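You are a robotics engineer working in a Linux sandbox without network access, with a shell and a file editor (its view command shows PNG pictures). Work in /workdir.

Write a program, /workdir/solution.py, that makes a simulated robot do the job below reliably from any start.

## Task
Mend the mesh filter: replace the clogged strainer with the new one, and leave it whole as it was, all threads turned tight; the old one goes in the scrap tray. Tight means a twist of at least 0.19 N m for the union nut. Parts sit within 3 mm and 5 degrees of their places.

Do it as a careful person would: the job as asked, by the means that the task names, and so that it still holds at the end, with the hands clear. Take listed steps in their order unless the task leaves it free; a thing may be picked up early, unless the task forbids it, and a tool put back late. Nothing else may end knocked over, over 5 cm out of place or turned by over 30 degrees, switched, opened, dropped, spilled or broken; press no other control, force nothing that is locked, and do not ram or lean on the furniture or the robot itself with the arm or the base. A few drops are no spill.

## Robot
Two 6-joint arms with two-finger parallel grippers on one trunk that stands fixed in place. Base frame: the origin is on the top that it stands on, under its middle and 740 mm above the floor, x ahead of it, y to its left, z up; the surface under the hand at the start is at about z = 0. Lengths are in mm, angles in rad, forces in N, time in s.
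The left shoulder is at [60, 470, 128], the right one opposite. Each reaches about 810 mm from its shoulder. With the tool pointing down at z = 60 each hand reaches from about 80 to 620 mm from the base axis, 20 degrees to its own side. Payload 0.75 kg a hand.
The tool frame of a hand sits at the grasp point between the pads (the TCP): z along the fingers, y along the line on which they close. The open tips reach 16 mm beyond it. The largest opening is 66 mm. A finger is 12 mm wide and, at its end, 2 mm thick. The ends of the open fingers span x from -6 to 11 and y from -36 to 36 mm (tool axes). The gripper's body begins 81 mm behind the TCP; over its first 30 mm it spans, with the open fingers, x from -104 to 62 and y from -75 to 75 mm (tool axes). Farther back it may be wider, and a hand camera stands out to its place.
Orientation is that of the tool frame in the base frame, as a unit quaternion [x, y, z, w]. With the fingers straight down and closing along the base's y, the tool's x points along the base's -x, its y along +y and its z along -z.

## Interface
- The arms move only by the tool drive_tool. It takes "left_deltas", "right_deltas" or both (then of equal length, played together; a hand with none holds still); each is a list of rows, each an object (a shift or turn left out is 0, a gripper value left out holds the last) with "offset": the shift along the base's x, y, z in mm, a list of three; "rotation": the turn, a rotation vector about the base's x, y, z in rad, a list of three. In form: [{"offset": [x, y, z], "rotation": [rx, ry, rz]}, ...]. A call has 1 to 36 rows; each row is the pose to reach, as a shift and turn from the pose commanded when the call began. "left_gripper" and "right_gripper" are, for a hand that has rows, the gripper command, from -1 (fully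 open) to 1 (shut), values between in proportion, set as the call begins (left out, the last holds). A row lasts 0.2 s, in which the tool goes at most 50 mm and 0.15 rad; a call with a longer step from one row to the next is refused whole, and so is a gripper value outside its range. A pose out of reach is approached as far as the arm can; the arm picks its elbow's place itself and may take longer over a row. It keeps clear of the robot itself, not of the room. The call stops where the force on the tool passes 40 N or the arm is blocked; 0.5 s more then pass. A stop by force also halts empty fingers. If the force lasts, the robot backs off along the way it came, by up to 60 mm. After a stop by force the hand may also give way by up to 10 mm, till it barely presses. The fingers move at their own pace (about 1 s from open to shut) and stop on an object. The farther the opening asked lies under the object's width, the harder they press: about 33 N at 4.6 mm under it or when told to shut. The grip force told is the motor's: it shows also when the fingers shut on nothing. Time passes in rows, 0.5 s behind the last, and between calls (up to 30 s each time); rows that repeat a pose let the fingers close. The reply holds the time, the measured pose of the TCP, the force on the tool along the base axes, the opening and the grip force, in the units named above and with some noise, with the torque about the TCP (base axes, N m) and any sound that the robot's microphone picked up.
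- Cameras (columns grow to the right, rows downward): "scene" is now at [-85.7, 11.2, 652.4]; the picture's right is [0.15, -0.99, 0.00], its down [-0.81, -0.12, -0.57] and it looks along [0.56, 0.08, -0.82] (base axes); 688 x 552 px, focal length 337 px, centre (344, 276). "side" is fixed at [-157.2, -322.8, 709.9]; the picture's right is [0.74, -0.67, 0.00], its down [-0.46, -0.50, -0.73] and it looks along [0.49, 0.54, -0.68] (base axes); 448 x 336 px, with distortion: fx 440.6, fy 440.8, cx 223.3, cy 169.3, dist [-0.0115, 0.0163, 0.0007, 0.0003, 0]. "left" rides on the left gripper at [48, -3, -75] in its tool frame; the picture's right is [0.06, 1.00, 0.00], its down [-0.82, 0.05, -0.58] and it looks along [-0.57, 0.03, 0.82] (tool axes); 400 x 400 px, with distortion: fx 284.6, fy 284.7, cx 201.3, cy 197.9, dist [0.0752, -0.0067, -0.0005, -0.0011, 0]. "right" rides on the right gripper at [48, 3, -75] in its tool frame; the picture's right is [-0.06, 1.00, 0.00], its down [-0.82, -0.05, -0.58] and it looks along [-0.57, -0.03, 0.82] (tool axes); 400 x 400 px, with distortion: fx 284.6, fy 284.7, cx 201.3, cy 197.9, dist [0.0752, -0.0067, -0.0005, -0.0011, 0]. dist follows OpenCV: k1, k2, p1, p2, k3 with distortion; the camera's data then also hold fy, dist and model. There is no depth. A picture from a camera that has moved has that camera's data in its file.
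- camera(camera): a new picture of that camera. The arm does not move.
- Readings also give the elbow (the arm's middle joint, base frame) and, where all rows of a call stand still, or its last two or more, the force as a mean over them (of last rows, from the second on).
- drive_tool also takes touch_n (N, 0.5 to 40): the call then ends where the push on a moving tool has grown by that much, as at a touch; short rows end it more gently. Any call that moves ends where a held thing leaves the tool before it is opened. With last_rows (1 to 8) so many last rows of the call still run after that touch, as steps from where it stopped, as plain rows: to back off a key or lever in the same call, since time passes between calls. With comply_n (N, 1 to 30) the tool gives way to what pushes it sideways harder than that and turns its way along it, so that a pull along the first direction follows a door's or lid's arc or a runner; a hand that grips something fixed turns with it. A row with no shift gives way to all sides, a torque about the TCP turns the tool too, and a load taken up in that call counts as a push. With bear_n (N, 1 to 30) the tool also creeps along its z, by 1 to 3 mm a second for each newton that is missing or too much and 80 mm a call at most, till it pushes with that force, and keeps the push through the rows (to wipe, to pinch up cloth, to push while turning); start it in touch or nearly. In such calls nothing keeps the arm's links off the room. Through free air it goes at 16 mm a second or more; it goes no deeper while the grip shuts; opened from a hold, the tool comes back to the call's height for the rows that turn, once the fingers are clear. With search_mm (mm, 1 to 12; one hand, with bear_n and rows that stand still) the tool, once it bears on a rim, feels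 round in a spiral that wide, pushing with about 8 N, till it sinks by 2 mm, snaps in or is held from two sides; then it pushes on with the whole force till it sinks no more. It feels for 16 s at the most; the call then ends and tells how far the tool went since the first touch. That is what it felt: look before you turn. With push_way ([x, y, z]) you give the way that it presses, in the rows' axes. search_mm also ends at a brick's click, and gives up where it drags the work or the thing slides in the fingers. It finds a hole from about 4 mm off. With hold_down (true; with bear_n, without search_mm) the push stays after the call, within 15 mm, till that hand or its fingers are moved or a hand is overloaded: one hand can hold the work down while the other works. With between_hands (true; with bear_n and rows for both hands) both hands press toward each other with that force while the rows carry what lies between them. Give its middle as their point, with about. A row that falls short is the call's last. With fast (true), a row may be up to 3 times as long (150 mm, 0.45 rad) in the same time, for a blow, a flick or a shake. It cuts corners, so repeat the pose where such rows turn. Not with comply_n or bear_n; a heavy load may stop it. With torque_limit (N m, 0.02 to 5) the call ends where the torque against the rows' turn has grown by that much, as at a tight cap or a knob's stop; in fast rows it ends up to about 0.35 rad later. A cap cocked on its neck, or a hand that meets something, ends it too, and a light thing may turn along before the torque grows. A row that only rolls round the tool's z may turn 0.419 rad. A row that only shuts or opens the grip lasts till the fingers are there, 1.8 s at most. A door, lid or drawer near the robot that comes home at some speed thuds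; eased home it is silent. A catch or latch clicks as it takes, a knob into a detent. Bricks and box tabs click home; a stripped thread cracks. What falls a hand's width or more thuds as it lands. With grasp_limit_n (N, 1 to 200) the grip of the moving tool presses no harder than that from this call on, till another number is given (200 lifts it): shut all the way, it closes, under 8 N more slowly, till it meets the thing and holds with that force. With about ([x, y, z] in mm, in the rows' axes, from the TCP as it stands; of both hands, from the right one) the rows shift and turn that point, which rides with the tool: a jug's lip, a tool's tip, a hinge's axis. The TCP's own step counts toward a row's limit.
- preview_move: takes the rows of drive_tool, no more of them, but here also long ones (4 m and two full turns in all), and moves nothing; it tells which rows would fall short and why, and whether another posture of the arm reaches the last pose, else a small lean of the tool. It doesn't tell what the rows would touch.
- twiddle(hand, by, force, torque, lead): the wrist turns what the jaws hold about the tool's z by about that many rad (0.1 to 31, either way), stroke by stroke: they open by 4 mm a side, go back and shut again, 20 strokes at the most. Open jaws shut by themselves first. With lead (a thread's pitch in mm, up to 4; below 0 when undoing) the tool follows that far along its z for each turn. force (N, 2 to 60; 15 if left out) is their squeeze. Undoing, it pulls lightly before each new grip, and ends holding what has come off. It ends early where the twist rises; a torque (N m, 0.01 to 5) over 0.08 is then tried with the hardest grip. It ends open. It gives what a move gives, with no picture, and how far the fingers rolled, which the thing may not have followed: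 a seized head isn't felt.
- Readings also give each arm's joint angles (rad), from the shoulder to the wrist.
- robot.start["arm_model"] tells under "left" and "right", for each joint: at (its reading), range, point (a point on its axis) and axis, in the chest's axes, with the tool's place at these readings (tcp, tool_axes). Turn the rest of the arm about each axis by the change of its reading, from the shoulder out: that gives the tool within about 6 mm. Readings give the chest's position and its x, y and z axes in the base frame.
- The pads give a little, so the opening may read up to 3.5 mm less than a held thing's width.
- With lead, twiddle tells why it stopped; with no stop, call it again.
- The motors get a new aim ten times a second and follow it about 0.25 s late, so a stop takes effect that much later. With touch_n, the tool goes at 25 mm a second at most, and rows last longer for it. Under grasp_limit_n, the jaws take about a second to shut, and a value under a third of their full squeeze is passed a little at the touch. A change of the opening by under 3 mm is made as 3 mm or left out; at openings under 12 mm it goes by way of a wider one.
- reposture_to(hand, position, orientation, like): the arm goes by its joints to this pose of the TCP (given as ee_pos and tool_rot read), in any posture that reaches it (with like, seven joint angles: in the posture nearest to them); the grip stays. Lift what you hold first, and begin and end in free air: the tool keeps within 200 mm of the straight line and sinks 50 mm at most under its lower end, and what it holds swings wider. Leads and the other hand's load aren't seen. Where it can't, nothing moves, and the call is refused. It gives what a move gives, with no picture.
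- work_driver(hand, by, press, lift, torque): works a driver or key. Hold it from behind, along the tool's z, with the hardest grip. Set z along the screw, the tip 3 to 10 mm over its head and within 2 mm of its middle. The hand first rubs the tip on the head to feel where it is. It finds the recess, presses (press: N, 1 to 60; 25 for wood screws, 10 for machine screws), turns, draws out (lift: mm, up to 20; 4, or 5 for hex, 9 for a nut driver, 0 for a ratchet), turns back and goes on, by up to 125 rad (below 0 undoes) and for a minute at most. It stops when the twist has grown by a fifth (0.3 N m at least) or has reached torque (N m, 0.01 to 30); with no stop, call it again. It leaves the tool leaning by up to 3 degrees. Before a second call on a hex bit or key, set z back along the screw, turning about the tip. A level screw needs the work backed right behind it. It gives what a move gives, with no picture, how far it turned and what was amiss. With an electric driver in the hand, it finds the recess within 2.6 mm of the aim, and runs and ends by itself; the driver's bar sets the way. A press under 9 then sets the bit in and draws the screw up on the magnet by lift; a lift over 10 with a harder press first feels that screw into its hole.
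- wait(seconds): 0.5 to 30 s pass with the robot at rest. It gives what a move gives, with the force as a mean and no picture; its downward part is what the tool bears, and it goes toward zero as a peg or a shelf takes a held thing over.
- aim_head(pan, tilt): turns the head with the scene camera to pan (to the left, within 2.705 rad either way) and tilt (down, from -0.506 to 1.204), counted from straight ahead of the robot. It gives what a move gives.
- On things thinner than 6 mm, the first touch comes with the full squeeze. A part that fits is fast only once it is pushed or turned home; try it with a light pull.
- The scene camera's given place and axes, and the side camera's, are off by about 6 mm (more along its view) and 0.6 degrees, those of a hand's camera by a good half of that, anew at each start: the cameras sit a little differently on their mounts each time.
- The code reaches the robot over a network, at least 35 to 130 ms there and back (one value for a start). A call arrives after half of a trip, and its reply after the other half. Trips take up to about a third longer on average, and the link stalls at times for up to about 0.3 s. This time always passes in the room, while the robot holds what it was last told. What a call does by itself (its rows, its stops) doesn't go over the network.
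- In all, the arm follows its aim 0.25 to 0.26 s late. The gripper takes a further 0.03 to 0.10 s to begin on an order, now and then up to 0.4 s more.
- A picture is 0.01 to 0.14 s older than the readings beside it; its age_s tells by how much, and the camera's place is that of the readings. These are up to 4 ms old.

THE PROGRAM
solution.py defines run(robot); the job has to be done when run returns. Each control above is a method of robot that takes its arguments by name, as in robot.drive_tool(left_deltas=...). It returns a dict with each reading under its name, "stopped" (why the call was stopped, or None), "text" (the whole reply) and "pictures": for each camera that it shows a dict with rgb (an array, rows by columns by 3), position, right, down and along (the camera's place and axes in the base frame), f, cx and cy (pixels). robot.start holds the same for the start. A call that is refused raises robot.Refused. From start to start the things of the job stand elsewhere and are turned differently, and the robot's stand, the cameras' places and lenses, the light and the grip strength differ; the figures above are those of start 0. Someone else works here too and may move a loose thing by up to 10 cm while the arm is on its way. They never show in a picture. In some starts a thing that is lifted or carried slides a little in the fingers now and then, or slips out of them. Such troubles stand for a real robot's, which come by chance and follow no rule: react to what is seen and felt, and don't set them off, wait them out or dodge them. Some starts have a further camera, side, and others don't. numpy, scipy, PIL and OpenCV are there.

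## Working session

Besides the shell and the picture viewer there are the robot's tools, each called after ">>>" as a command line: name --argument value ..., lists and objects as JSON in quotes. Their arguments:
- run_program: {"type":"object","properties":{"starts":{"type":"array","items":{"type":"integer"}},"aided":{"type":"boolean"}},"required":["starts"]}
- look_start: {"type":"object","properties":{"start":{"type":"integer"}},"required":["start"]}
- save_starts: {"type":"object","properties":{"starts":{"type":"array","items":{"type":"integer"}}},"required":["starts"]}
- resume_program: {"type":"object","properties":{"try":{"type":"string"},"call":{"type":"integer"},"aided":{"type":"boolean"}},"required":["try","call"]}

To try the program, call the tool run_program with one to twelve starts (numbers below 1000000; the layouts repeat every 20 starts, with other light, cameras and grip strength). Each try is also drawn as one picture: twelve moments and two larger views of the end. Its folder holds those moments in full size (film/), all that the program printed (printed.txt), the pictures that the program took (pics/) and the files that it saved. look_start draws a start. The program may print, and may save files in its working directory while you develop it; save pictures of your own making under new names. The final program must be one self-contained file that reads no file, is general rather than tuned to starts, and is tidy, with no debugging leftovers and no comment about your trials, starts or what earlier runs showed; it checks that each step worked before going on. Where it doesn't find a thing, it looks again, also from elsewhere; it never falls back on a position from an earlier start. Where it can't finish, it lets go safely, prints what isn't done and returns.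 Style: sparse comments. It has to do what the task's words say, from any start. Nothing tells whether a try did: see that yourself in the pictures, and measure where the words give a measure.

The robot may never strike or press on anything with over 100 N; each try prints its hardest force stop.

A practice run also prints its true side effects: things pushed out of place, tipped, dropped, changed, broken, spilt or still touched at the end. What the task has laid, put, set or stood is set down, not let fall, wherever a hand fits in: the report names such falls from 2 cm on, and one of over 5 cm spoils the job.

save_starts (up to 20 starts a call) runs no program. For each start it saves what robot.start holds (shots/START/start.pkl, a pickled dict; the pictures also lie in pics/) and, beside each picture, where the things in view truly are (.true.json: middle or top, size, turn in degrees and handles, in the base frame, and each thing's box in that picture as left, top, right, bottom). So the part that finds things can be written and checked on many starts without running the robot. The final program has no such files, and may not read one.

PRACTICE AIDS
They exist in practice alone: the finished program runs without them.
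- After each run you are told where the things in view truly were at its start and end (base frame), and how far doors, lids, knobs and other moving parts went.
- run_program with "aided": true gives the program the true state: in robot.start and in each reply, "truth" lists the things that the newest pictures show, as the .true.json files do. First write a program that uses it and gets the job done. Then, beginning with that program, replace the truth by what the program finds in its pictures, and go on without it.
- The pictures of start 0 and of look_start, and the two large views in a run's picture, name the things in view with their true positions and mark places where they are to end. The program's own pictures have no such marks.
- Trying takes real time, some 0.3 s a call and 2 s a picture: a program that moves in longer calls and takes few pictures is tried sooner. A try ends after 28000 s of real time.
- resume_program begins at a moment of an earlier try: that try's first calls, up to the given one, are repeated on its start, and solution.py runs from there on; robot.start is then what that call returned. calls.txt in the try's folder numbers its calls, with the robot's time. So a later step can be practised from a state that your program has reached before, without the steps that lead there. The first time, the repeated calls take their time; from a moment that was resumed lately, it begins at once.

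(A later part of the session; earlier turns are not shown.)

>>> run_program --starts '[401,406,303,313,504,507,509,511,514,515,516,518]' --aided true

```text
start 401: the program ran to its end; ended at 481 s after 296 calls; force stops 0; side effects: none; picture: runs/028_start401/film.png
truly, at the start (base frame, mm): new strainer middle [191.0, -180.0, 31.0], turned 148.0 degrees; swirl plug middle [280.0, -100.0, 117.0], turned -90.0 degrees; filter bowl middle [280.0, -100.0, 103.0], turned -90.0 degrees; light guard sleeve middle [280.0, -100.0, 99.0], turned -90.0 degrees; union nut middle [280.0, -100.0, 57.0], turned -90.0 degrees; clogged strainer middle [280.0, -100.0, 81.0], turned -90.0 degrees; sieve scrap top [256.0, 201.0, 4.0], turned -101.0 degrees; filter leaflet middle [446.0, -183.0, 133.0], turned -91.0 degrees; scrap tray middle [256.0, 201.0, 15.0], turned -101.0 degrees
truly, at the end (base frame, mm): new strainer middle [280.0, -100.0, 81.0], turned 142.0 degrees; swirl plug middle [279.0, -101.0, 117.0], turned -89.0 degrees; filter bowl middle [280.0, -100.0, 103.0], turned -55.0 degrees; light guard sleeve middle [280.0, -100.0, 99.0], turned 136.0 degrees; union nut middle [280.0, -100.0, 57.0], turned -173.0 degrees; clogged strainer middle [257.0, 202.0, 17.0], turned -144.0 degrees; sieve scrap top [256.0, 201.0, 4.0], turned -101.0 degrees; filter leaflet middle [446.0, -183.0, 133.0], turned -91.0 degrees; scrap tray middle [256.0, 201.0, 15.0], turned -101.0 degrees

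start 406: the program ran to its end; ended at 510 s after 322 calls; force stops 0; side effects: none; picture: runs/028_start406/film.png
truly, at the start (base frame, mm): new strainer middle [177.0, -134.0, 31.0], turned -177.0 degrees; swirl plug middle [330.0, -50.0, 117.0], turned -90.0 degrees; filter bowl middle [330.0, -50.0, 103.0], turned -90.0 degrees; light guard sleeve middle [330.0, -50.0, 99.0], turned -90.0 degrees; union nut middle [330.0, -50.0, 57.0], turned -90.0 degrees; sieve scrap top [252.0, 170.0, 4.0], turned -95.0 degrees; scrap tray middle [252.0, 170.0, 15.0], turned -95.0 degrees; filter leaflet middle [540.0, 84.0, 133.0], turned -87.0 degrees
truly, at the end (base frame, mm): new strainer middle [330.0, -50.0, 81.0], turned 169.0 degrees; swirl plug middle [330.0, -51.0, 117.0], turned -90.0 degrees; filter bowl middle [331.0, -50.0, 103.0], turned -160.0 degrees; light guard sleeve middle [330.0, -50.0, 99.0], turned 136.0 degrees; union nut middle [330.0, -50.0, 57.0], turned 134.0 degrees; clogged strainer middle [254.0, 166.0, 17.0], turned -147.0 degrees; sieve scrap top [252.0, 170.0, 4.0], turned -95.0 degrees; scrap tray middle [252.0, 170.0, 15.0], turned -95.0 degrees; filter leaflet middle [540.0, 84.0, 133.0], turned -87.0 degrees

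start 303: the program ran to its end; ended at 473 s after 287 calls; force stops 0; side effects: none; picture: runs/028_start303/film.png
truly, at the start (base frame, mm): new strainer middle [392.0, -83.0, 31.0], turned -17.0 degrees; swirl plug middle [280.0, -150.0, 117.0], turned -90.0 degrees; filter bowl middle [280.0, -150.0, 103.0], turned -90.0 degrees; light guard sleeve middle [280.0, -150.0, 99.0], turned -90.0 degrees; union nut middle [280.0, -150.0, 57.0], turned -90.0 degrees; clogged strainer middle [280.0, -150.0, 81.0], turned -90.0 degrees; sieve scrap top [158.0, 96.0, 4.0], turned -107.0 degrees; filter leaflet middle [559.0, -234.0, 133.0], turned -101.0 degrees
truly, at the end (base frame, mm): new strainer middle [280.0, -150.0, 81.0], turned -12.0 degrees; swirl plug middle [279.0, -151.0, 117.0], turned -91.0 degrees; filter bowl middle [280.0, -149.0, 103.0], turned 115.0 degrees; light guard sleeve middle [280.0, -150.0, 99.0], turned -158.0 degrees; union nut middle [280.0, -150.0, 57.0], turned -161.0 degrees; clogged strainer middle [157.0, 90.0, 17.0], turned 17.0 degrees; sieve scrap top [158.0, 96.0, 4.0], turned -107.0 degrees; filter leaflet middle [559.0, -234.0, 133.0], turned -101.0 degrees; scrap tray middle [158.0, 96.0, 15.0], turned -107.0 degrees

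start 313: the program ran to its end; ended at 481 s after 293 calls; force stops 0; side effects: none; picture: runs/028_start313/film.png
truly, at the start (base frame, mm): new strainer middle [267.0, -240.0, 31.0], turned -95.0 degrees; swirl plug middle [230.0, -100.0, 117.0], turned -90.0 degrees; filter bowl middle [230.0, -100.0, 103.0], turned -90.0 degrees; light guard sleeve middle [230.0, -100.0, 99.0], turned -90.0 degrees; union nut middle [230.0, -100.0, 57.0], turned -90.0 degrees; sieve scrap top [270.0, 171.0, 4.0], turned -94.0 degrees; filter leaflet middle [484.0, -211.0, 133.0], turned -75.0 degrees; scrap tray middle [270.0, 171.0, 15.0], turned -94.0 degrees
truly, at the end (base frame, mm): new strainer middle [230.0, -100.0, 81.0], turned -75.0 degrees; swirl plug middle [230.0, -101.0, 117.0], turned -87.0 degrees; filter bowl middle [230.0, -99.0, 103.0], turned -89.0 degrees; light guard sleeve middle [230.0, -100.0, 99.0], turned 178.0 degrees; union nut middle [230.0, -100.0, 57.0], turned 177.0 degrees; clogged strainer middle [262.0, 164.0, 17.0], turned 35.0 degrees; sieve scrap top [268.0, 170.0, 4.0], turned -93.0 degrees; filter leaflet middle [484.0, -211.0, 133.0], turned -75.0 degrees; scrap tray middle [268.0, 170.0, 15.0], turned -93.0 degrees

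start 504: the program ran to its end; ended at 509 s after 318 calls; force stops 0; side effects: none; picture: runs/028_start504/film.png
truly, at the start (base frame, mm): new strainer middle [411.0, -202.0, 31.0], turned 175.0 degrees; swirl plug middle [330.0, 0.0, 117.0], turned -90.0 degrees; filter bowl middle [330.0, 0.0, 103.0], turned -90.0 degrees; light guard sleeve middle [330.0, 0.0, 99.0], turned -90.0 degrees; union nut middle [330.0, 0.0, 57.0], turned -90.0 degrees; sieve scrap top [266.0, 201.0, 4.0], turned -110.0 degrees; scrap tray middle [266.0, 201.0, 15.0], turned -110.0 degrees; filter leaflet middle [557.0, 110.0, 133.0], turned -76.0 degrees
truly, at the end (base frame, mm): new strainer middle [330.0, 0.0, 81.0], turned -161.0 degrees; swirl plug middle [330.0, 0.0, 117.0], turned -87.0 degrees; filter bowl middle [330.0, 0.0, 103.0], turned -8.0 degrees; light guard sleeve middle [330.0, 0.0, 99.0], turned -160.0 degrees; union nut middle [330.0, 0.0, 57.0], turned -160.0 degrees; clogged strainer middle [260.0, 204.0, 17.0], turned 37.0 degrees; sieve scrap top [266.0, 201.0, 4.0], turned -110.0 degrees; scrap tray middle [266.0, 201.0, 15.0], turned -110.0 degrees; filter leaflet middle [557.0, 110.0, 133.0], turned -76.0 degrees

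start 507: the program ran to its end; ended at 476 s after 295 calls; force stops 0; side effects: none; picture: runs/028_start507/film.png
truly, at the start (base frame, mm): new strainer middle [245.0, -249.0, 31.0], turned -36.0 degrees; swirl plug middle [230.0, 0.0, 117.0], turned -90.0 degrees; filter bowl middle [230.0, 0.0, 103.0], turned -90.0 degrees; light guard sleeve middle [230.0, 0.0, 99.0], turned -90.0 degrees; union nut middle [230.0, 0.0, 57.0], turned -90.0 degrees; clogged strainer middle [230.0, 0.0, 81.0], turned -90.0 degrees; sieve scrap top [120.0, 250.0, 4.0], turned -61.0 degrees; filter leaflet middle [442.0, -103.0, 133.0], turned -77.0 degrees; scrap tray middle [120.0, 250.0, 15.0], turned -61.0 degrees
truly, at the end (base frame, mm): new strainer middle [230.0, 0.0, 81.0], turned -24.0 degrees; swirl plug middle [230.0, 0.0, 117.0], turned -98.0 degrees; filter bowl middle [230.0, 0.0, 103.0], turned 20.0 degrees; light guard sleeve middle [231.0, 1.0, 99.0], turned -159.0 degrees; union nut middle [230.0, 0.0, 57.0], turned -159.0 degrees; clogged strainer middle [120.0, 250.0, 17.0], turned -164.0 degrees; sieve scrap top [120.0, 250.0, 4.0], turned -61.0 degrees; scrap tray middle [120.0, 250.0, 15.0], turned -61.0 degrees; filter leaflet middle [442.0, -103.0, 133.0], turned -77.0 degrees

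start 509: the program ran to its end; ended at 497 s after 305 calls; force stops 0; side effects: none; picture: runs/028_start509/film.png
truly, at the start (base frame, mm): new strainer middle [388.0, -136.0, 31.0], turned -50.0 degrees; swirl plug middle [280.0, -150.0, 117.0], turned -90.0 degrees; filter bowl middle [280.0, -150.0, 103.0], turned -90.0 degrees; light guard sleeve middle [280.0, -150.0, 99.0], turned -90.0 degrees; union nut middle [280.0, -150.0, 57.0], turned -90.0 degrees; clogged strainer middle [280.0, -150.0, 81.0], turned -90.0 degrees; sieve scrap top [198.0, 124.0, 4.0], turned -96.0 degrees; filter leaflet middle [563.0, -136.0, 133.0], turned -89.0 degrees
truly, at the end (base frame, mm): new strainer middle [280.0, -150.0, 81.0], turned -41.0 degrees; swirl plug middle [279.0, -150.0, 117.0], turned -90.0 degrees; filter bowl middle [280.0, -150.0, 103.0], turned -86.0 degrees; light guard sleeve middle [280.0, -150.0, 99.0], turned 169.0 degrees; union nut middle [280.0, -150.0, 57.0], turned 169.0 degrees; clogged strainer middle [193.0, 122.0, 17.0], turned 22.0 degrees; sieve scrap top [198.0, 124.0, 4.0], turned -96.0 degrees; filter leaflet middle [563.0, -136.0, 133.0], turned -89.0 degrees; scrap tray middle [198.0, 124.0, 15.0], turned -96.0 degrees

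start 511: the program ran to its end; ended at 502 s after 296 calls; force stops 0; side effects: none; picture: runs/028_start511/film.png
truly, at the start (base frame, mm): new strainer middle [418.0, -204.0, 31.0], turned -58.0 degrees; swirl plug middle [330.0, 50.0, 117.0], turned -90.0 degrees; filter bowl middle [330.0, 50.0, 103.0], turned -90.0 degrees; light guard sleeve middle [330.0, 50.0, 99.0], turned -90.0 degrees; union nut middle [330.0, 50.0, 57.0], turned -90.0 degrees; sieve scrap top [208.0, 317.0, 4.0], turned -123.0 degrees; scrap tray middle [208.0, 317.0, 15.0], turned -123.0 degrees; filter leaflet middle [562.0, 61.0, 133.0], turned -88.0 degrees
truly, at the end (base frame, mm): new strainer middle [330.0, 50.0, 81.0], turned -30.0 degrees; swirl plug middle [330.0, 49.0, 117.0], turned -87.0 degrees; filter bowl middle [330.0, 50.0, 103.0], turned -116.0 degrees; light guard sleeve middle [330.0, 49.0, 99.0], turned -169.0 degrees; union nut middle [330.0, 50.0, 57.0], turned -173.0 degrees; clogged strainer middle [204.0, 302.0, 16.0], turned 43.0 degrees; sieve scrap top [208.0, 317.0, 4.0], turned -123.0 degrees; scrap tray middle [208.0, 317.0, 15.0], turned -123.0 degrees; filter leaflet middle [562.0, 61.0, 133.0], turned -88.0 degrees

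start 514: the program ran to its end; ended at 484 s after 296 calls; force stops 0; side effects: none; picture: runs/028_start514/film.png
truly, at the start (base frame, mm): new strainer middle [243.0, -260.0, 31.0], turned -42.0 degrees; swirl plug middle [230.0, -50.0, 117.0], turned -90.0 degrees; filter bowl middle [230.0, -50.0, 103.0], turned -90.0 degrees; light guard sleeve middle [230.0, -50.0, 99.0], turned -90.0 degrees; union nut middle [230.0, -50.0, 57.0], turned -90.0 degrees; sieve scrap top [100.0, 184.0, 4.0], turned -57.0 degrees; filter leaflet middle [486.0, -47.0, 133.0], turned -107.0 degrees
truly, at the end (base frame, mm): new strainer middle [230.0, -50.0, 81.0], turned -23.0 degrees; swirl plug middle [230.0, -50.0, 117.0], turned -91.0 degrees; filter bowl middle [229.0, -49.0, 103.0], turned -112.0 degrees; light guard sleeve middle [230.0, -50.0, 99.0], turned -155.0 degrees; union nut middle [230.0, -50.0, 57.0], turned -161.0 degrees; clogged strainer middle [105.0, 172.0, 17.0], turned -171.0 degrees; sieve scrap top [100.0, 184.0, 4.0], turned -57.0 degrees; scrap tray middle [100.0, 184.0, 15.0], turned -57.0 degrees; filter leaflet middle [486.0, -47.0, 133.0], turned -107.0 degrees

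start 515: the program ran to its end; ended at 494 s after 290 calls; force stops 0; side effects: none; picture: runs/028_start515/film.png
truly, at the start (base frame, mm): new strainer middle [268.0, -228.0, 31.0], turned 137.0 degrees; swirl plug middle [230.0, -100.0, 117.0], turned -90.0 degrees; filter bowl middle [230.0, -100.0, 103.0], turned -90.0 degrees; light guard sleeve middle [230.0, -100.0, 99.0], turned -90.0 degrees; union nut middle [230.0, -100.0, 57.0], turned -90.0 degrees; sieve scrap top [181.0, 114.0, 4.0], turned -123.0 degrees; filter leaflet middle [483.0, -40.0, 133.0], turned -97.0 degrees
truly, at the end (base frame, mm): new strainer middle [230.0, -101.0, 81.0], turned 157.0 degrees; swirl plug middle [229.0, -101.0, 117.0], turned -84.0 degrees; filter bowl middle [230.0, -100.0, 103.0], turned -9.0 degrees; light guard sleeve middle [230.0, -100.0, 99.0], turned -165.0 degrees; union nut middle [230.0, -100.0, 57.0], turned -166.0 degrees; clogged strainer middle [190.0, 114.0, 17.0], turned -162.0 degrees; sieve scrap top [181.0, 114.0, 4.0], turned -123.0 degrees; scrap tray middle [181.0, 114.0, 15.0], turned -123.0 degrees; filter leaflet middle [483.0, -40.0, 133.0], turned -97.0 degrees

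start 516: the program ran to its end; ended at 515 s after 318 calls; force stops 0; side effects: none; picture: runs/028_start516/film.png
truly, at the start (base frame, mm): new strainer middle [324.0, -217.0, 31.0], turned 100.0 degrees; swirl plug middle [330.0, -100.0, 117.0], turned -90.0 degrees; filter bowl middle [330.0, -100.0, 103.0], turned -90.0 degrees; light guard sleeve middle [330.0, -100.0, 99.0], turned -90.0 degrees; union nut middle [330.0, -100.0, 57.0], turned -90.0 degrees; sieve scrap top [187.0, 87.0, 4.0], turned -56.0 degrees; filter leaflet middle [573.0, -162.0, 133.0], turned -88.0 degrees
truly, at the end (base frame, mm): new strainer middle [330.0, -100.0, 81.0], turned 110.0 degrees; swirl plug middle [330.0, -100.0, 117.0], turned -91.0 degrees; filter bowl middle [330.0, -100.0, 103.0], turned 65.0 degrees; light guard sleeve middle [330.0, -100.0, 99.0], turned -167.0 degrees; union nut middle [330.0, -100.0, 57.0], turned -171.0 degrees; clogged strainer middle [190.0, 78.0, 16.0], turned 16.0 degrees; sieve scrap top [187.0, 87.0, 4.0], turned -56.0 degrees; filter leaflet middle [573.0, -162.0, 133.0], turned -88.0 degrees; scrap tray middle [187.0, 87.0, 15.0], turned -56.0 degrees

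start 518: the program ran to its end; ended at 516 s after 317 calls; force stops 0; side effects: none; picture: runs/028_start518/film.png
truly, at the start (base frame, mm): new strainer middle [314.0, -85.0, 31.0], turned -152.0 degrees; swirl plug middle [330.0, 50.0, 117.0], turned -90.0 degrees; filter bowl middle [330.0, 50.0, 103.0], turned -90.0 degrees; light guard sleeve middle [330.0, 50.0, 99.0], turned -90.0 degrees; union nut middle [330.0, 50.0, 57.0], turned -90.0 degrees; sieve scrap top [403.0, 301.0, 4.0], turned -91.0 degrees; scrap tray middle [403.0, 301.0, 15.0], turned -91.0 degrees; filter leaflet middle [562.0, -46.0, 133.0], turned -100.0 degrees
truly, at the end (base frame, mm): new strainer middle [330.0, 50.0, 81.0], turned -145.0 degrees; swirl plug middle [330.0, 50.0, 117.0], turned -88.0 degrees; filter bowl middle [330.0, 51.0, 103.0], turned -24.0 degrees; light guard sleeve middle [330.0, 50.0, 99.0], turned 114.0 degrees; union nut middle [330.0, 50.0, 57.0], turned 111.0 degrees; clogged strainer middle [401.0, 290.0, 16.0], turned 63.0 degrees; sieve scrap top [402.0, 300.0, 4.0], turned -91.0 degrees; scrap tray middle [402.0, 300.0, 15.0], turned -91.0 degrees
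```

```bash
cd /workdir && for d in runs/028_*; do echo "== $d"; cat $d/printed.txt | head -5; grep -E "TROUBLE|^turned|   bowl|   tray|   strainer|floor" $d/log.txt | cut -c1-110 | tr '\n' '|'; echo; grep twist $d/log.txt | tail -3 | tr '\n' '|'; echo; done; cat t17.py
```

```text
== runs/028_start303
   tray [152.01  95.59   0.  ] 1.0|   strainer [382.6  -80.08   0.  ] 0.96|   strainer [381.94 -79.41   0.  ] 0.96|   bowl on filter 1.0|   tray [152.01  95.57   0.  ] 1.0|floor 0.72 0.14|   strainer [382.6  -80.08   0.  ] 0.96|   strainer [383.31 -79.85   0.  ] 0.83|   bowl on filter 0.0|   bowl [ 178.44 -260.25    0.  ] 0.96 1.0|   bowl on filter 0.0|   bowl [ 183.06 -266.      0.  ] 1.0 0.9|turned 19.1|
   twist 0.08 -2.01 65.7|   twist 0.38 -0.03 56.2|   twist 0.42 0.02 55.9|
== runs/028_start313
   tray [267.87 164.52   0.  ] 1.0|   strainer [ 270.41 -240.31    0.  ] 0.92|   strainer [ 271.08 -238.98    0.  ] 0.88|   bowl on filter 1.0|   tray [267.77 163.67   0.  ] 1.0|floor 0.72 0.17|   strainer [ 270.41 -240.31    0.  ] 0.92|   strainer [ 269.61 -243.11    0.  ] 0.88|   bowl on filter 0.0|   bowl [ 162.25 -237.98    0.  ] 1.0 1.0|   bowl on filter 0.0|   bowl [ 166.06 -241.79    0.  ] 1.0 0.97|turned 19.22|
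   twist 0.32 0.12 56.2|   twist 0.38 0.17 56.2|   twist 0.48 0.21 55.9|
== runs/028_start401
   tray [258.98 204.87   0.  ] 1.0|   strainer [ 196.34 -184.19    0.  ] 1.0|   strainer [ 196.34 -184.19    0.  ] 1.0|   bowl on filter 1.0|   tray [258.79 204.88   0.  ] 1.0|floor 0.69 0.17|   strainer [ 196.34 -184.19    0.  ] 1.0|   strainer [ 197.4  -181.01    0.  ] 0.83|   bowl on filter 0.0|   bowl [ 260.67 -263.86    0.  ] 0.92 1.0|   bowl on filter 0.0|   bowl [ 266.13 -258.04    0.  ] 1.0 1.0|turned 18.95|
   twist 0.07 -2.0 65.9|   twist 0.38 -0.02 56.2|   twist 0.53 0.01 56.2|
== runs/028_start406
   tray [248.51 161.08   0.  ] 1.0|   strainer [ 178.86 -143.52    0.  ] 1.0|   strainer [ 180.2  -142.85    0.  ] 1.0|   bowl on filter 1.0|   tray [248.52 161.34   0.  ] 1.0|floor 0.72 0.17|   strainer [ 178.86 -143.52    0.  ] 1.0|   strainer [ 178.86 -141.23    0.  ] 0.88|   bowl on filter 0.0|   bowl [ 268.36 -195.02    0.  ] 0.96 1.0|   bowl on filter 0.0|   bowl [ 272.36 -198.2     0.  ] 1.0 1.0|turned 20.33|
   twist 0.24 0.19 55.8|   twist 0.43 0.23 55.8|   twist 0.53 0.27 55.9|
== runs/028_start504
   tray [277.33 200.79   0.  ] 1.0|   strainer [ 430.87 -205.29    0.  ] 1.0|   strainer [ 431.54 -206.62    0.  ] 0.96|   bowl on filter 1.0|   tray [277.24 201.04   0.  ] 1.0|floor 0.67 0.19|   strainer [ 430.87 -205.29    0.  ] 1.0|   strainer [ 427.16 -201.01    0.  ] 0.88|   bowl on filter 0.0|   bowl [ 263.2  -129.62    0.  ] 1.0 1.0|   bowl on filter 0.0|   bowl [ 266.63 -128.48    0.  ] 1.0 1.0|turned 18.86|
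   twist 0.31 -0.01 56.6|   twist 0.32 0.04 56.2|   twist 0.43 0.09 56.2|
== runs/028_start507
   tray [124.71 253.2    0.  ] 1.0|   strainer [ 257.72 -255.7     0.  ] 1.0|   strainer [ 257.72 -255.7     0.  ] 0.96|   bowl on filter 1.0|   tray [124.5  253.12   0.  ] 1.0|floor 0.72 0.17|   strainer [ 257.72 -255.7     0.  ] 1.0|   strainer [ 256.72 -247.7     0.  ] 1.0|   bowl on filter 0.0|   bowl [ 177.22 -139.7     0.  ] 1.0 1.0|   bowl on filter 0.0|   bowl [ 179.94 -139.7     0.  ] 1.0 1.0|turned 18.94|
   twist 0.03 -2.0 65.7|   twist 0.43 -0.02 56.9|   twist 0.42 0.03 56.9|
== runs/028_start509
   tray [199.24 119.67   0.  ] 1.0|   strainer [ 395.37 -139.62    0.  ] 0.96|   strainer [ 393.37 -141.62    0.  ] 0.96|   bowl on filter 1.0|   tray [199.09 119.78   0.  ] 1.0|floor 0.69 0.19|   strainer [ 395.37 -139.62    0.  ] 0.96|   strainer [ 392.17 -140.02    0.  ] 0.88|   bowl on filter 0.0|   bowl [ 192.87 -271.12    0.  ] 1.0 1.0|   bowl on filter 0.0|   bowl [ 196.6  -275.03    0.  ] 1.0 1.0|   bowl on filter 0.0|   bowl [ 193.71 -270.29    0.  ] 1.0 1.0|   bowl on filter 0.0|   bowl [ 196.97 -275.24    0.  ] 1.0 0.93|   bowl on filter 0.0|   bowl [ 192.87 -271.12    0.  ] 1.0 1.0|   bowl on filter 0.0|   bowl [ 195.96 -275.22    0.  ] 1.0 1.0|turned 19.17|
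   twist 0.33 -0.03 56.7|   twist 0.35 0.02 56.7|   twist 0.66 0.04 56.7|
== runs/028_start511
   tray [213.5  314.51   0.  ] 1.0|   strainer [ 419.16 -205.59    0.  ] 0.96|   strainer [ 419.83 -206.93    0.  ] 0.96|   bowl on filter 1.0|   tray [213.62 314.25   0.  ] 1.0|floor 0.67 0.14|   strainer [ 419.16 -205.59    0.  ] 0.96|   strainer [ 418.36 -205.19    0.  ] 1.0|   bowl on filter 0.0|   bowl [240.83 168.07   0.  ] 1.0 1.0|   bowl on filter 0.0|   bowl [243.41 170.07   0.  ] 1.0 1.0|turned 18.83|
   twist 0.34 0.03 56.8|   twist 0.37 0.08 56.8|   twist 0.55 0.11 56.8|
== runs/028_start514
   tray [ 89.93 198.24   0.  ] 1.0|   strainer [ 234.11 -243.7     0.  ] 1.0|   strainer [ 234.11 -243.7     0.  ] 1.0|   bowl on filter 1.0|   tray [ 89.96 198.19   0.  ] 1.0|floor 0.72 0.17|   strainer [ 234.11 -243.7     0.  ] 1.0|   strainer [ 230.91 -244.9     0.  ] 0.88|   bowl on filter 0.0|   bowl [ 155.95 -169.54    0.  ] 1.0 1.0|   bowl on filter 0.0|   bowl [ 158.09 -172.68    0.  ] 1.0 1.0|turned 18.86|
   twist 0.37 -0.03 56.8|   twist 0.35 0.02 56.8|   twist 0.39 0.07 56.8|
== runs/028_start515
   tray [185.48 115.68   0.  ] 1.0|   strainer [ 275.39 -222.78    0.  ] 0.92|   strainer [ 275.39 -222.78    0.  ] 0.92|   bowl on filter 1.0|   tray [185.38 115.72   0.  ] 1.0|floor 0.69 0.14|   strainer [ 275.39 -222.78    0.  ] 0.92|   strainer [ 274.25 -223.35    0.  ] 0.88|   bowl on filter 0.0|   bowl [ 163.72 -230.11    0.  ] 1.0 1.0|   bowl on filter 0.0|   bowl [ 167.04 -235.8     0.  ] 1.0 1.0|turned 19.02|
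   twist -0.02 -2.01 65.7|   twist 0.46 -0.03 56.2|   twist 0.71 -0.01 56.3|
== runs/028_start516
   tray [187.08  99.18   0.  ] 1.0|   strainer [ 326.19 -199.87    0.  ] 1.0|   strainer [ 326.19 -199.87    0.  ] 1.0|   bowl on filter 1.0|   tray [187.08  99.32   0.  ] 1.0|floor 0.69 0.17|   strainer [ 328.19 -199.87    0.  ] 1.0|   strainer [ 323.79 -203.47    0.  ] 0.88|   bowl on filter 0.0|   bowl [ 220.19 -189.87    0.  ] 0.96 1.0|   bowl on filter 0.0|   bowl [ 222.74 -193.92    0.  ] 1.0 1.0|   bowl on filter 0.0|   bowl [ 217.19 -186.37    0.  ] 0.79 1.0|   bowl on filter 0.0|   bowl [ 223.41 -193.86    0.  ] 1.0 1.0|turned 18.87|
   twist 0.19 0.05 57.0|   twist 0.36 -0.01 57.0|   twist 0.64 0.0 57.0|
== runs/028_start518
   tray [398.85 299.57   0.  ] 1.0|   strainer [317.49 -86.46   0.  ] 1.0|   strainer [317.49 -86.46   0.  ] 1.0|   bowl on filter 1.0|   tray [398.83 299.42   0.  ] 1.0|floor 0.69 0.19|   strainer [317.49 -86.46   0.  ] 1.0|   strainer [316.16 -85.13   0.  ] 1.0|   bowl on filter 0.0|   bowl [234.83 167.87   0.  ] 0.96 1.0|   bowl on filter 0.0|   bowl [239.37 169.45   0.  ] 1.0 1.0|turned 20.27|
   twist 0.31 0.22 55.5|   twist 0.38 0.26 55.5|   twist 0.53 0.3 55.5|
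import re,glob,pickle,numpy as np
np.set_printoptions(precision=1,suppress=True,linewidth=200)
num=lambda s:np.array([float(x) for x in s.split()])
for r in sorted(glob.glob('runs/02[567]_*')):
    L=open(r+'/log.txt').read()
    if '===== undo' not in L: continue
    F=np.array([float(x) for x in re.search(r'search filter \(array\(\[([^\]]*)\]',L).group(1).split(',')])
    s=r[5:].ljust(16)
    for a,b in (('===== undo','===== set'),('===== tighten','===== end')):
        if a not in L: continue
        part=L[L.index(a):L.index(b)]
        first=num(re.search(r'press \d+ . \[([^\]]*)\]',part).group(1))-F
        nuts=[(num(m.group(1))-F,float(m.group(2))) for m in re.finditer(r'nut . \[([^\]]*)\].* w ([\d.]+)',part)]
        good=[n[0] for n in nuts if n[1]>54]
        s+=f' | first {first} grip1 {good[0][:2]} med {np.median(good,0)} bad {len(nuts)-len(good)}/{len(nuts)}'
    print(s)
```

View /workdir/runs/028_start401/film.png

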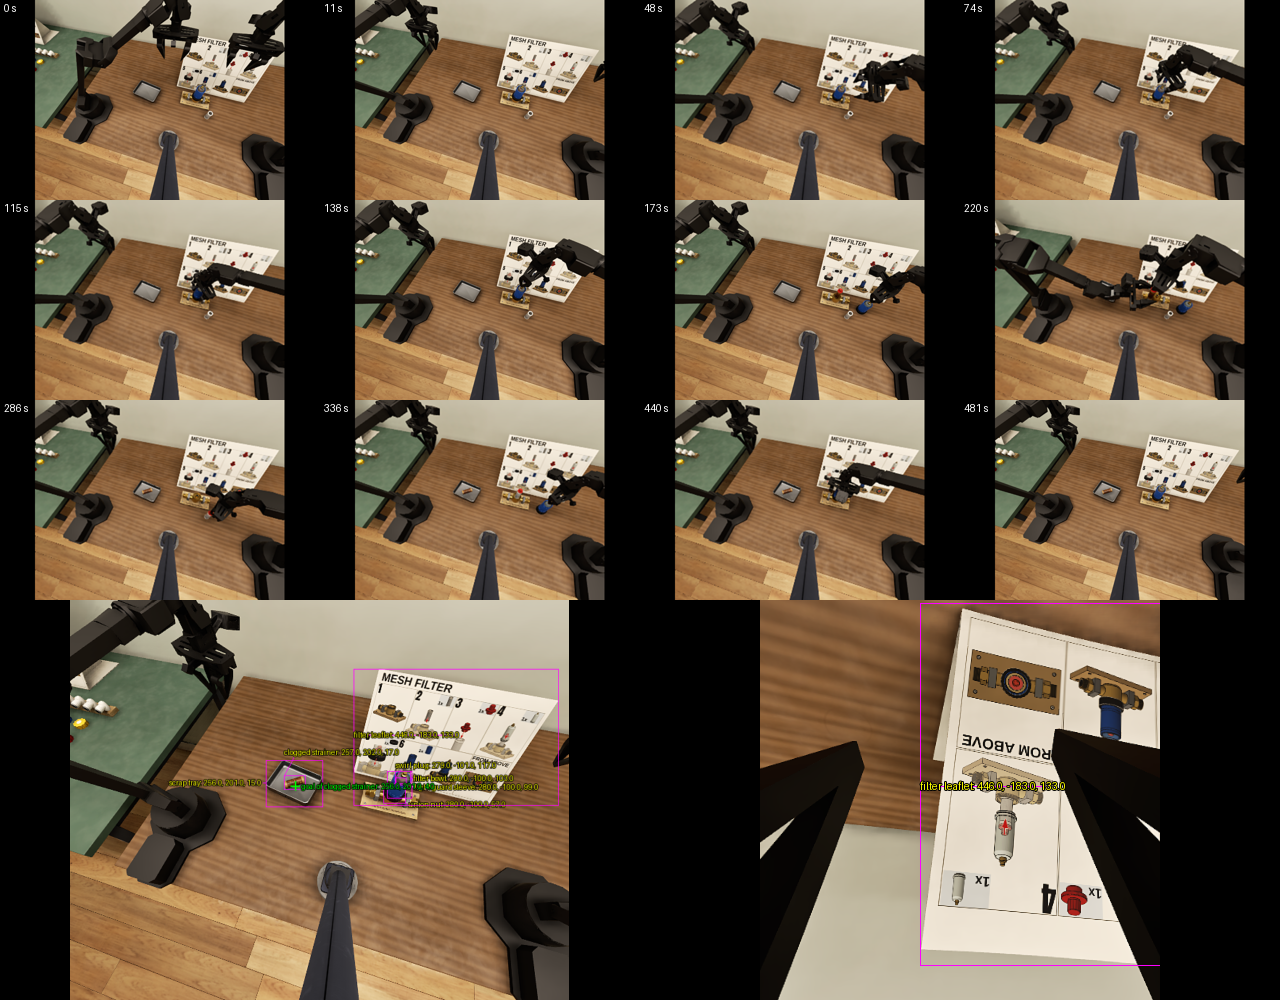

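```bash
cd /workdir && for s in 509 516; do echo == $s; sed -n '/===== put the bowl back/,/touch/p' runs/028_start$s/log.txt | cut -c1-150; done; echo; grep -h "outline bowl" runs/02[678]_*/log.txt | awk '{print $(NF-1), $NF}' | sort -k2 -n | awk '{printf "%s/%s ", $1, $2}'; sed -i 's/02\[567\]_/028_/' t17.py; python3 t17.py
```

```text
== 509
===== put the bowl back call 200 time 331.1 real 407
   bowl on filter 0.0
   bowl [ 192.87 -271.12    0.  ] 1.0 1.0
search bowl [ 192.87 -271.12    0.  ]
   bowl on filter 0.0
   bowl [ 196.6  -275.03    0.  ] 1.0 1.0
   outline bowl [ 196.29 -275.45    0.  ] moved [-0.31 -0.42  0.  ] 38 0.47
   outline bowl [ 195.64 -275.96    0.  ] moved [-0.65 -0.5   0.  ] 35 0.44
   bowl on filter 0.0
   bowl [ 193.71 -270.29    0.  ] 1.0 1.0
search bowl [ 193.71 -270.29    0.  ]
   bowl on filter 0.0
   bowl [ 196.97 -275.24    0.  ] 1.0 0.93
   outline bowl [ 196.   -275.52    0.  ] moved [-0.97 -0.28  0.  ] 32 0.41
   bowl on filter 0.0
   bowl [ 192.87 -271.12    0.  ] 1.0 1.0
search bowl [ 192.87 -271.12    0.  ]
   bowl on filter 0.0
   bowl [ 195.96 -275.22    0.  ] 1.0 1.0
   outline bowl [ 195.88 -275.38    0.  ] moved [-0.08 -0.16  0.  ] 37 0.46
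   outline bowl [ 195.67 -275.46    0.  ] moved [-0.21 -0.09  0.  ] 37 0.46
      rehearse [-0.33 -0.23  0.33]
227 touch [ 195.67 -275.46   92.5 ] r [ 196.36 -275.14   92.31] tilt [-0.  0.] F [-0.4 -1.1  9.4] Tz -0.06 w 18.7
== 516
===== put the bowl back call 203 time 337.6 real 421
   bowl on filter 0.0
   bowl [ 220.19 -189.87    0.  ] 0.96 1.0
search bowl [ 220.19 -189.87    0.  ]
   bowl on filter 0.0
   bowl [ 222.74 -193.92    0.  ] 1.0 1.0
   outline bowl [ 222.84 -193.57    0.  ] moved [0.1  0.36 0.  ] 39 0.46
   outline bowl [ 222.99 -193.93    0.  ] moved [ 0.15 -0.36  0.  ] 37 0.45
   bowl on filter 0.0
   bowl [ 217.19 -186.37    0.  ] 0.79 1.0
search bowl [ 217.19 -186.37    0.  ]
   bowl on filter 0.0
   bowl [ 223.41 -193.86    0.  ] 1.0 1.0
   outline bowl [ 223.03 -193.76    0.  ] moved [-0.38  0.1   0.  ] 41 0.49
   outline bowl [ 222.86 -193.85    0.  ] moved [-0.17 -0.09  0.  ] 39 0.47
      rehearse [-0.48 -1.26  0.06]
      rehearse [ 0.03 -0.21  0.42]
224 touch [ 222.86 -193.85   92.5 ] r [ 223.33 -194.5    93.59] tilt [-0. -0.] F [ 0.3 -0.4 12.3] Tz 0.0 w 18.5

32/0.41 35/0.44 37/0.45 37/0.46 37/0.46 39/0.46 38/0.47 39/0.47 38/0.49 41/0.49 43/0.52 38/0.53 39/0.55 46/0.55 45/0.56 40/0.57 45/0.57 36/0.59 41/0.59 44/0.59 44/0.59 48/0.59 48/0.59 50/0.6 50/0.6 37/0.61 39/0.61 41/0.61 41/0.61 44/0.61 46/0.61 49/0.61 50/0.61 50/0.61 51/0.61 40/0.62 49/0.62 52/0.62 52/0.62 52/0.62 37/0.63 53/0.63 53/0.63 37/0.64 44/0.64 46/0.64 49/0.64 49/0.64 51/0.64 52/0.64 54/0.64 37/0.65 48/0.65 50/0.65 50/0.65 52/0.65 55/0.65 55/0.65 37/0.66 40/0.66 41/0.66 52/0.66 52/0.67 56/0.67 39/0.68 52/0.68 54/0.68 57/0.68 37/0.69 51/0.69 52/0.69 58/0.69 58/0.69 37/0.7 47/0.7 58/0.7 59/0.7 39/0.71 54/0.71 58/0.71 58/0.71 60/0.71 39/0.72 56/0.72 35/0.73 58/0.73 59/0.73 61/0.73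 57/0.74 62/0.74 62/0.74 62/0.74 40/0.75 38/0.76 38/0.76 56/0.76 44/0.77 65/0.77 65/0.77 42/0.79 45/0.79 47/0.8 43/0.81 68/0.81 69/0.82 38/0.83 41/0.84 39/0.85 34/0.92 028_start303     | first [ 0.4 -0.9 78.3] grip1 [ 0.8 -0.8] med [ 0.5 -0.4 77. ] bad 0/6 | first [-0.1 -1.5 77.1] grip1 [ 0.1 -0. ] med [ 0.1 -0.1 76.9] bad 0/6
028_start313     | first [-0.7 -0.5 76.3] grip1 [0.8 0.4] med [ 1.7 -0.7 76.6] bad 0/6 | first [ 0.5 -1.2 78.1] grip1 [0.8 0.2] med [ 0.9  0.4 76.6] bad 0/6
028_start401     | first [ 0.3  0.8 79.2] grip1 [-1.2  1.4] med [-1.8  2.2 77.8] bad 0/6 | first [-0.2  0.5 81.7] grip1 [0.2 0.4] med [ 0.2  0.1 77.9] bad 0/6
028_start406     | first [-0.4  0.1 77.2] grip1 [0.6 0.5] med [ 0.8  0.4 77.1] bad 0/6 | first [-0.2 -1.3 81.3] grip1 [1.6 0.5] med [ 1.8  0.2 76.9] bad 0/8
028_start504     | first [ 0.2 -0.7 78.1] grip1 [ 0.4 -0.1] med [ 0.1  0.2 77.1] bad 0/6 | first [-0.2 -0.8 78. ] grip1 [-0.2  0.7] med [-0.5  0.4 77.2] bad 0/6
028_start507     | first [-1.7 -1.3 81.4] grip1 [0.1 0.4] med [ 0.4  0.1 77.7] bad 0/6 | first [-2.1 -1.1 79.7] grip1 [-0.8 -0. ] med [-1.  -0.1 77.3] bad 0/6
028_start509     | first [-0.3 -0.5 77.3] grip1 [1.  0.3] med [ 1.3 -0.4 76.8] bad 0/6 | first [ 0.6 -0.3 77.5] grip1 [0.8 0.5] med [ 0.8  0.5 76.4] bad 0/6
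028_start511     | first [-0.2  0.9 82.2] grip1 [ 0.8 -0. ] med [ 0.5 -0.2 77.2] bad 0/6 | first [ 0.6  0.8 79. ] grip1 [0.5 0.7] med [ 0.5  0.2 77.5] bad 0/6
028_start514     | first [-0.6  0.5 81. ] grip1 [0.1 0.1] med [ 0.  0. 77.] bad 0/6 | first [-0.6  0.6 78.5] grip1 [-0.3 -0.7] med [ 0.  -0.7 76.8] bad 0/6
028_start515     | first [ 0.1 -0.3 77.1] grip1 [0.9 0.2] med [ 0.8 -0.1 76.9] bad 0/6 | first [ 0.2 -0.8 77.8] grip1 [ 0.2 -0.1] med [ 0.3 -0.3 77.1] bad 0/6
028_start516     | first [-1.1 -1.3 78.4] grip1 [ 0.3 -0. ] med [ 1.  -0.5 77.9] bad 0/6 | first [ 1.1 -0.8 78.2] grip1 [ 1.6 -0. ] med [ 1.3  0.  78. ] bad 0/8
028_start518     | first [ 0.7  1.4 78.2] grip1 [0.8 0.1] med [ 0.6  0.1 77.6] bad 0/6 | first [-0.4 -0.7 78.8] grip1 [0.9 0.4] med [ 1.2  0.3 77.6] bad 0/8
```

```bash
cd /workdir && cat off.py; ls runs/028_start509/pics | head -80; cat runs/028_start509/calls.txt | sed -n 185,215p | cut -c1-150
```

```text
"""offline helpers"""
import json,glob,pickle,os,sys
src=open('/workdir/core.py').read()+open('/workdir/job.py').read()
exec(''.join(l for l in src.splitlines(True) if not l.rstrip().endswith('#D')))
np.set_printoptions(precision=1,suppress=True,linewidth=200)
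LAY=json.load(open('/workdir/layouts.json'))
def pic(f):
    d=json.load(open(f[:-4]+'.json')); d['rgb']=cv2.imread(f)[:,:,::-1]
    return d
class A: pass
def fakejob(n):
    j=Job.__new__(Job); L=LAY[str(n%20)]
    j.arms=[A(),A()]; j.arms[0].shoulder=np.array([60,470,128.]); j.arms[1].shoulder=np.array([60,-470,128.])
    j.filter=at(L['F'],0); j.plate=(j.filter,EYE); j.taken={}
    return j,L
000_left.json
000_left.png
000_right.json
000_right.png
000_scene.json
000_scene.png
000_side.json
000_side.png
006_scene.json
006_scene.png
007_scene.json
007_scene.png
008_scene.json
008_scene.png
010_left.json
010_left.png
013_left.json
013_left.png
016_left.json
016_left.png
019_left.json
019_left.png
021_left.json
021_left.png
025_right.json
025_right.png
027_right.json
027_right.png
030_right.json
030_right.png
033_right.json
033_right.png
035_right.json
035_right.png
043_right.json
043_right.png
084_scene.json
084_scene.png
085_scene.json
085_scene.png
086_scene.json
086_scene.png
092_right.json
092_right.png
105_right.json
105_right.png
112_scene.json
112_scene.png
120_right.json
120_right.png
137_right.json
137_right.png
158_scene.json
158_scene.png
161_left.json
161_left.png
169_left.json
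169_left.png
172_scene.json
172_scene.png
175_right.json
175_right.png
181_right.json
181_right.png
183_right.json
183_right.png
198_right.json
198_right.png
219_right.json
219_right.png
234_right.json
234_right.png
235_scene.json
235_scene.png
238_right.json
238_right.png
243_right.json
243_right.png
244_scene.json
244_scene.png
185 314.7 s drive_tool
186 314.8 s camera
187 315.8 s drive_tool
188 317.4 s drive_tool
189 318.4 s drive_tool
190 320.1 s drive_tool
191 321.2 s drive_tool
192 322.9 s drive_tool
193 324.2 s drive_tool
194 325.2 s drive_tool
195 326.2 s drive_tool
196 327.3 s drive_tool
197 328.5 s drive_tool
198 329.6 s drive_tool
199 331.1 s drive_tool
200 331.2 s camera
201 331.4 s camera
202 333.5 s drive_tool
203 334.5 s drive_tool
204 334.6 s camera
205 335.6 s drive_tool
206 338.2 s drive_tool
207 340.8 s drive_tool
208 343.4 s drive_tool
209 343.5 s camera
210 343.6 s camera
211 344.6 s drive_tool
212 345.6 s drive_tool
213 345.7 s camera
214 345.8 s camera
215 346.9 s drive_tool
```

```bash
cd /workdir && ls runs/028_start509/pics | tail -50 | tr '\n' ' '; cat mont.py; python3 - <<'E'
import cv2,glob,numpy as np
fs=[f for f in sorted(glob.glob('runs/028_start509/pics/*right.png')) if 230<int(f.split('/')[-1][:3])<275]
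print(fs)
ims=[cv2.resize(cv2.imread(f),None,fx=1.2,fy=1.2) for f in fs[:6]]
while len(ims)<6: ims.append(ims[0]*0)
cv2.imwrite('v/m509.png',np.vstack([np.hstack(ims[:3]),np.hstack(ims[3:])]))
E
```

```text
120_right.json 120_right.png 137_right.json 137_right.png 158_scene.json 158_scene.png 161_left.json 161_left.png 169_left.json 169_left.png 172_scene.json 172_scene.png 175_right.json 175_right.png 181_right.json 181_right.png 183_right.json 183_right.png 198_right.json 198_right.png 219_right.json 219_right.png 234_right.json 234_right.png 235_scene.json 235_scene.png 238_right.json 238_right.png 243_right.json 243_right.png 244_scene.json 244_scene.png 247_right.json 247_right.png 248_scene.json 248_scene.png 251_right.json 251_right.png 256_right.json 256_right.png 268_right.json 268_right.png 282_right.json 282_right.png 295_right.json 295_right.png 302_right.json 302_right.png 342_right.json 342_right.png import sys, numpy as np, cv2
def mont(files, cols, out, scale=1.0, labels=None):
    ims=[cv2.imread(f) if isinstance(f,str) else f for f in files]
    ims=[cv2.resize(i,None,fx=scale,fy=scale,interpolation=cv2.INTER_CUBIC if scale>1 else cv2.INTER_AREA) for i in ims]
    h=max(i.shape[0] for i in ims); w=max(i.shape[1] for i in ims)
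    rows=(len(ims)+cols-1)//cols
    M=np.zeros((rows*h,cols*w,3),np.uint8)
    for k,i in enumerate(ims):
        r,c=divmod(k,cols); M[r*h:r*h+i.shape[0],c*w:c*w+i.shape[1]]=i
        lab=labels[k] if labels else (files[k].split('/')[-1] if isinstance(files[k],str) else str(k))
        cv2.putText(M,lab,(c*w+3,r*h+14),0,0.45,(0,255,255),1)
    cv2.imwrite(out,M)
if __name__=='__main__':
    mont(sys.argv[4:],int(sys.argv[2]),sys.argv[1],float(sys.argv[3]))
['runs/028_start509/pics/234_right.png', 'runs/028_start509/pics/238_right.png', 'runs/028_start509/pics/243_right.png', 'runs/028_start509/pics/247_right.png', 'runs/028_start509/pics/251_right.png', 'runs/028_start509/pics/256_right.png', 'runs/028_start509/pics/268_right.png']
```

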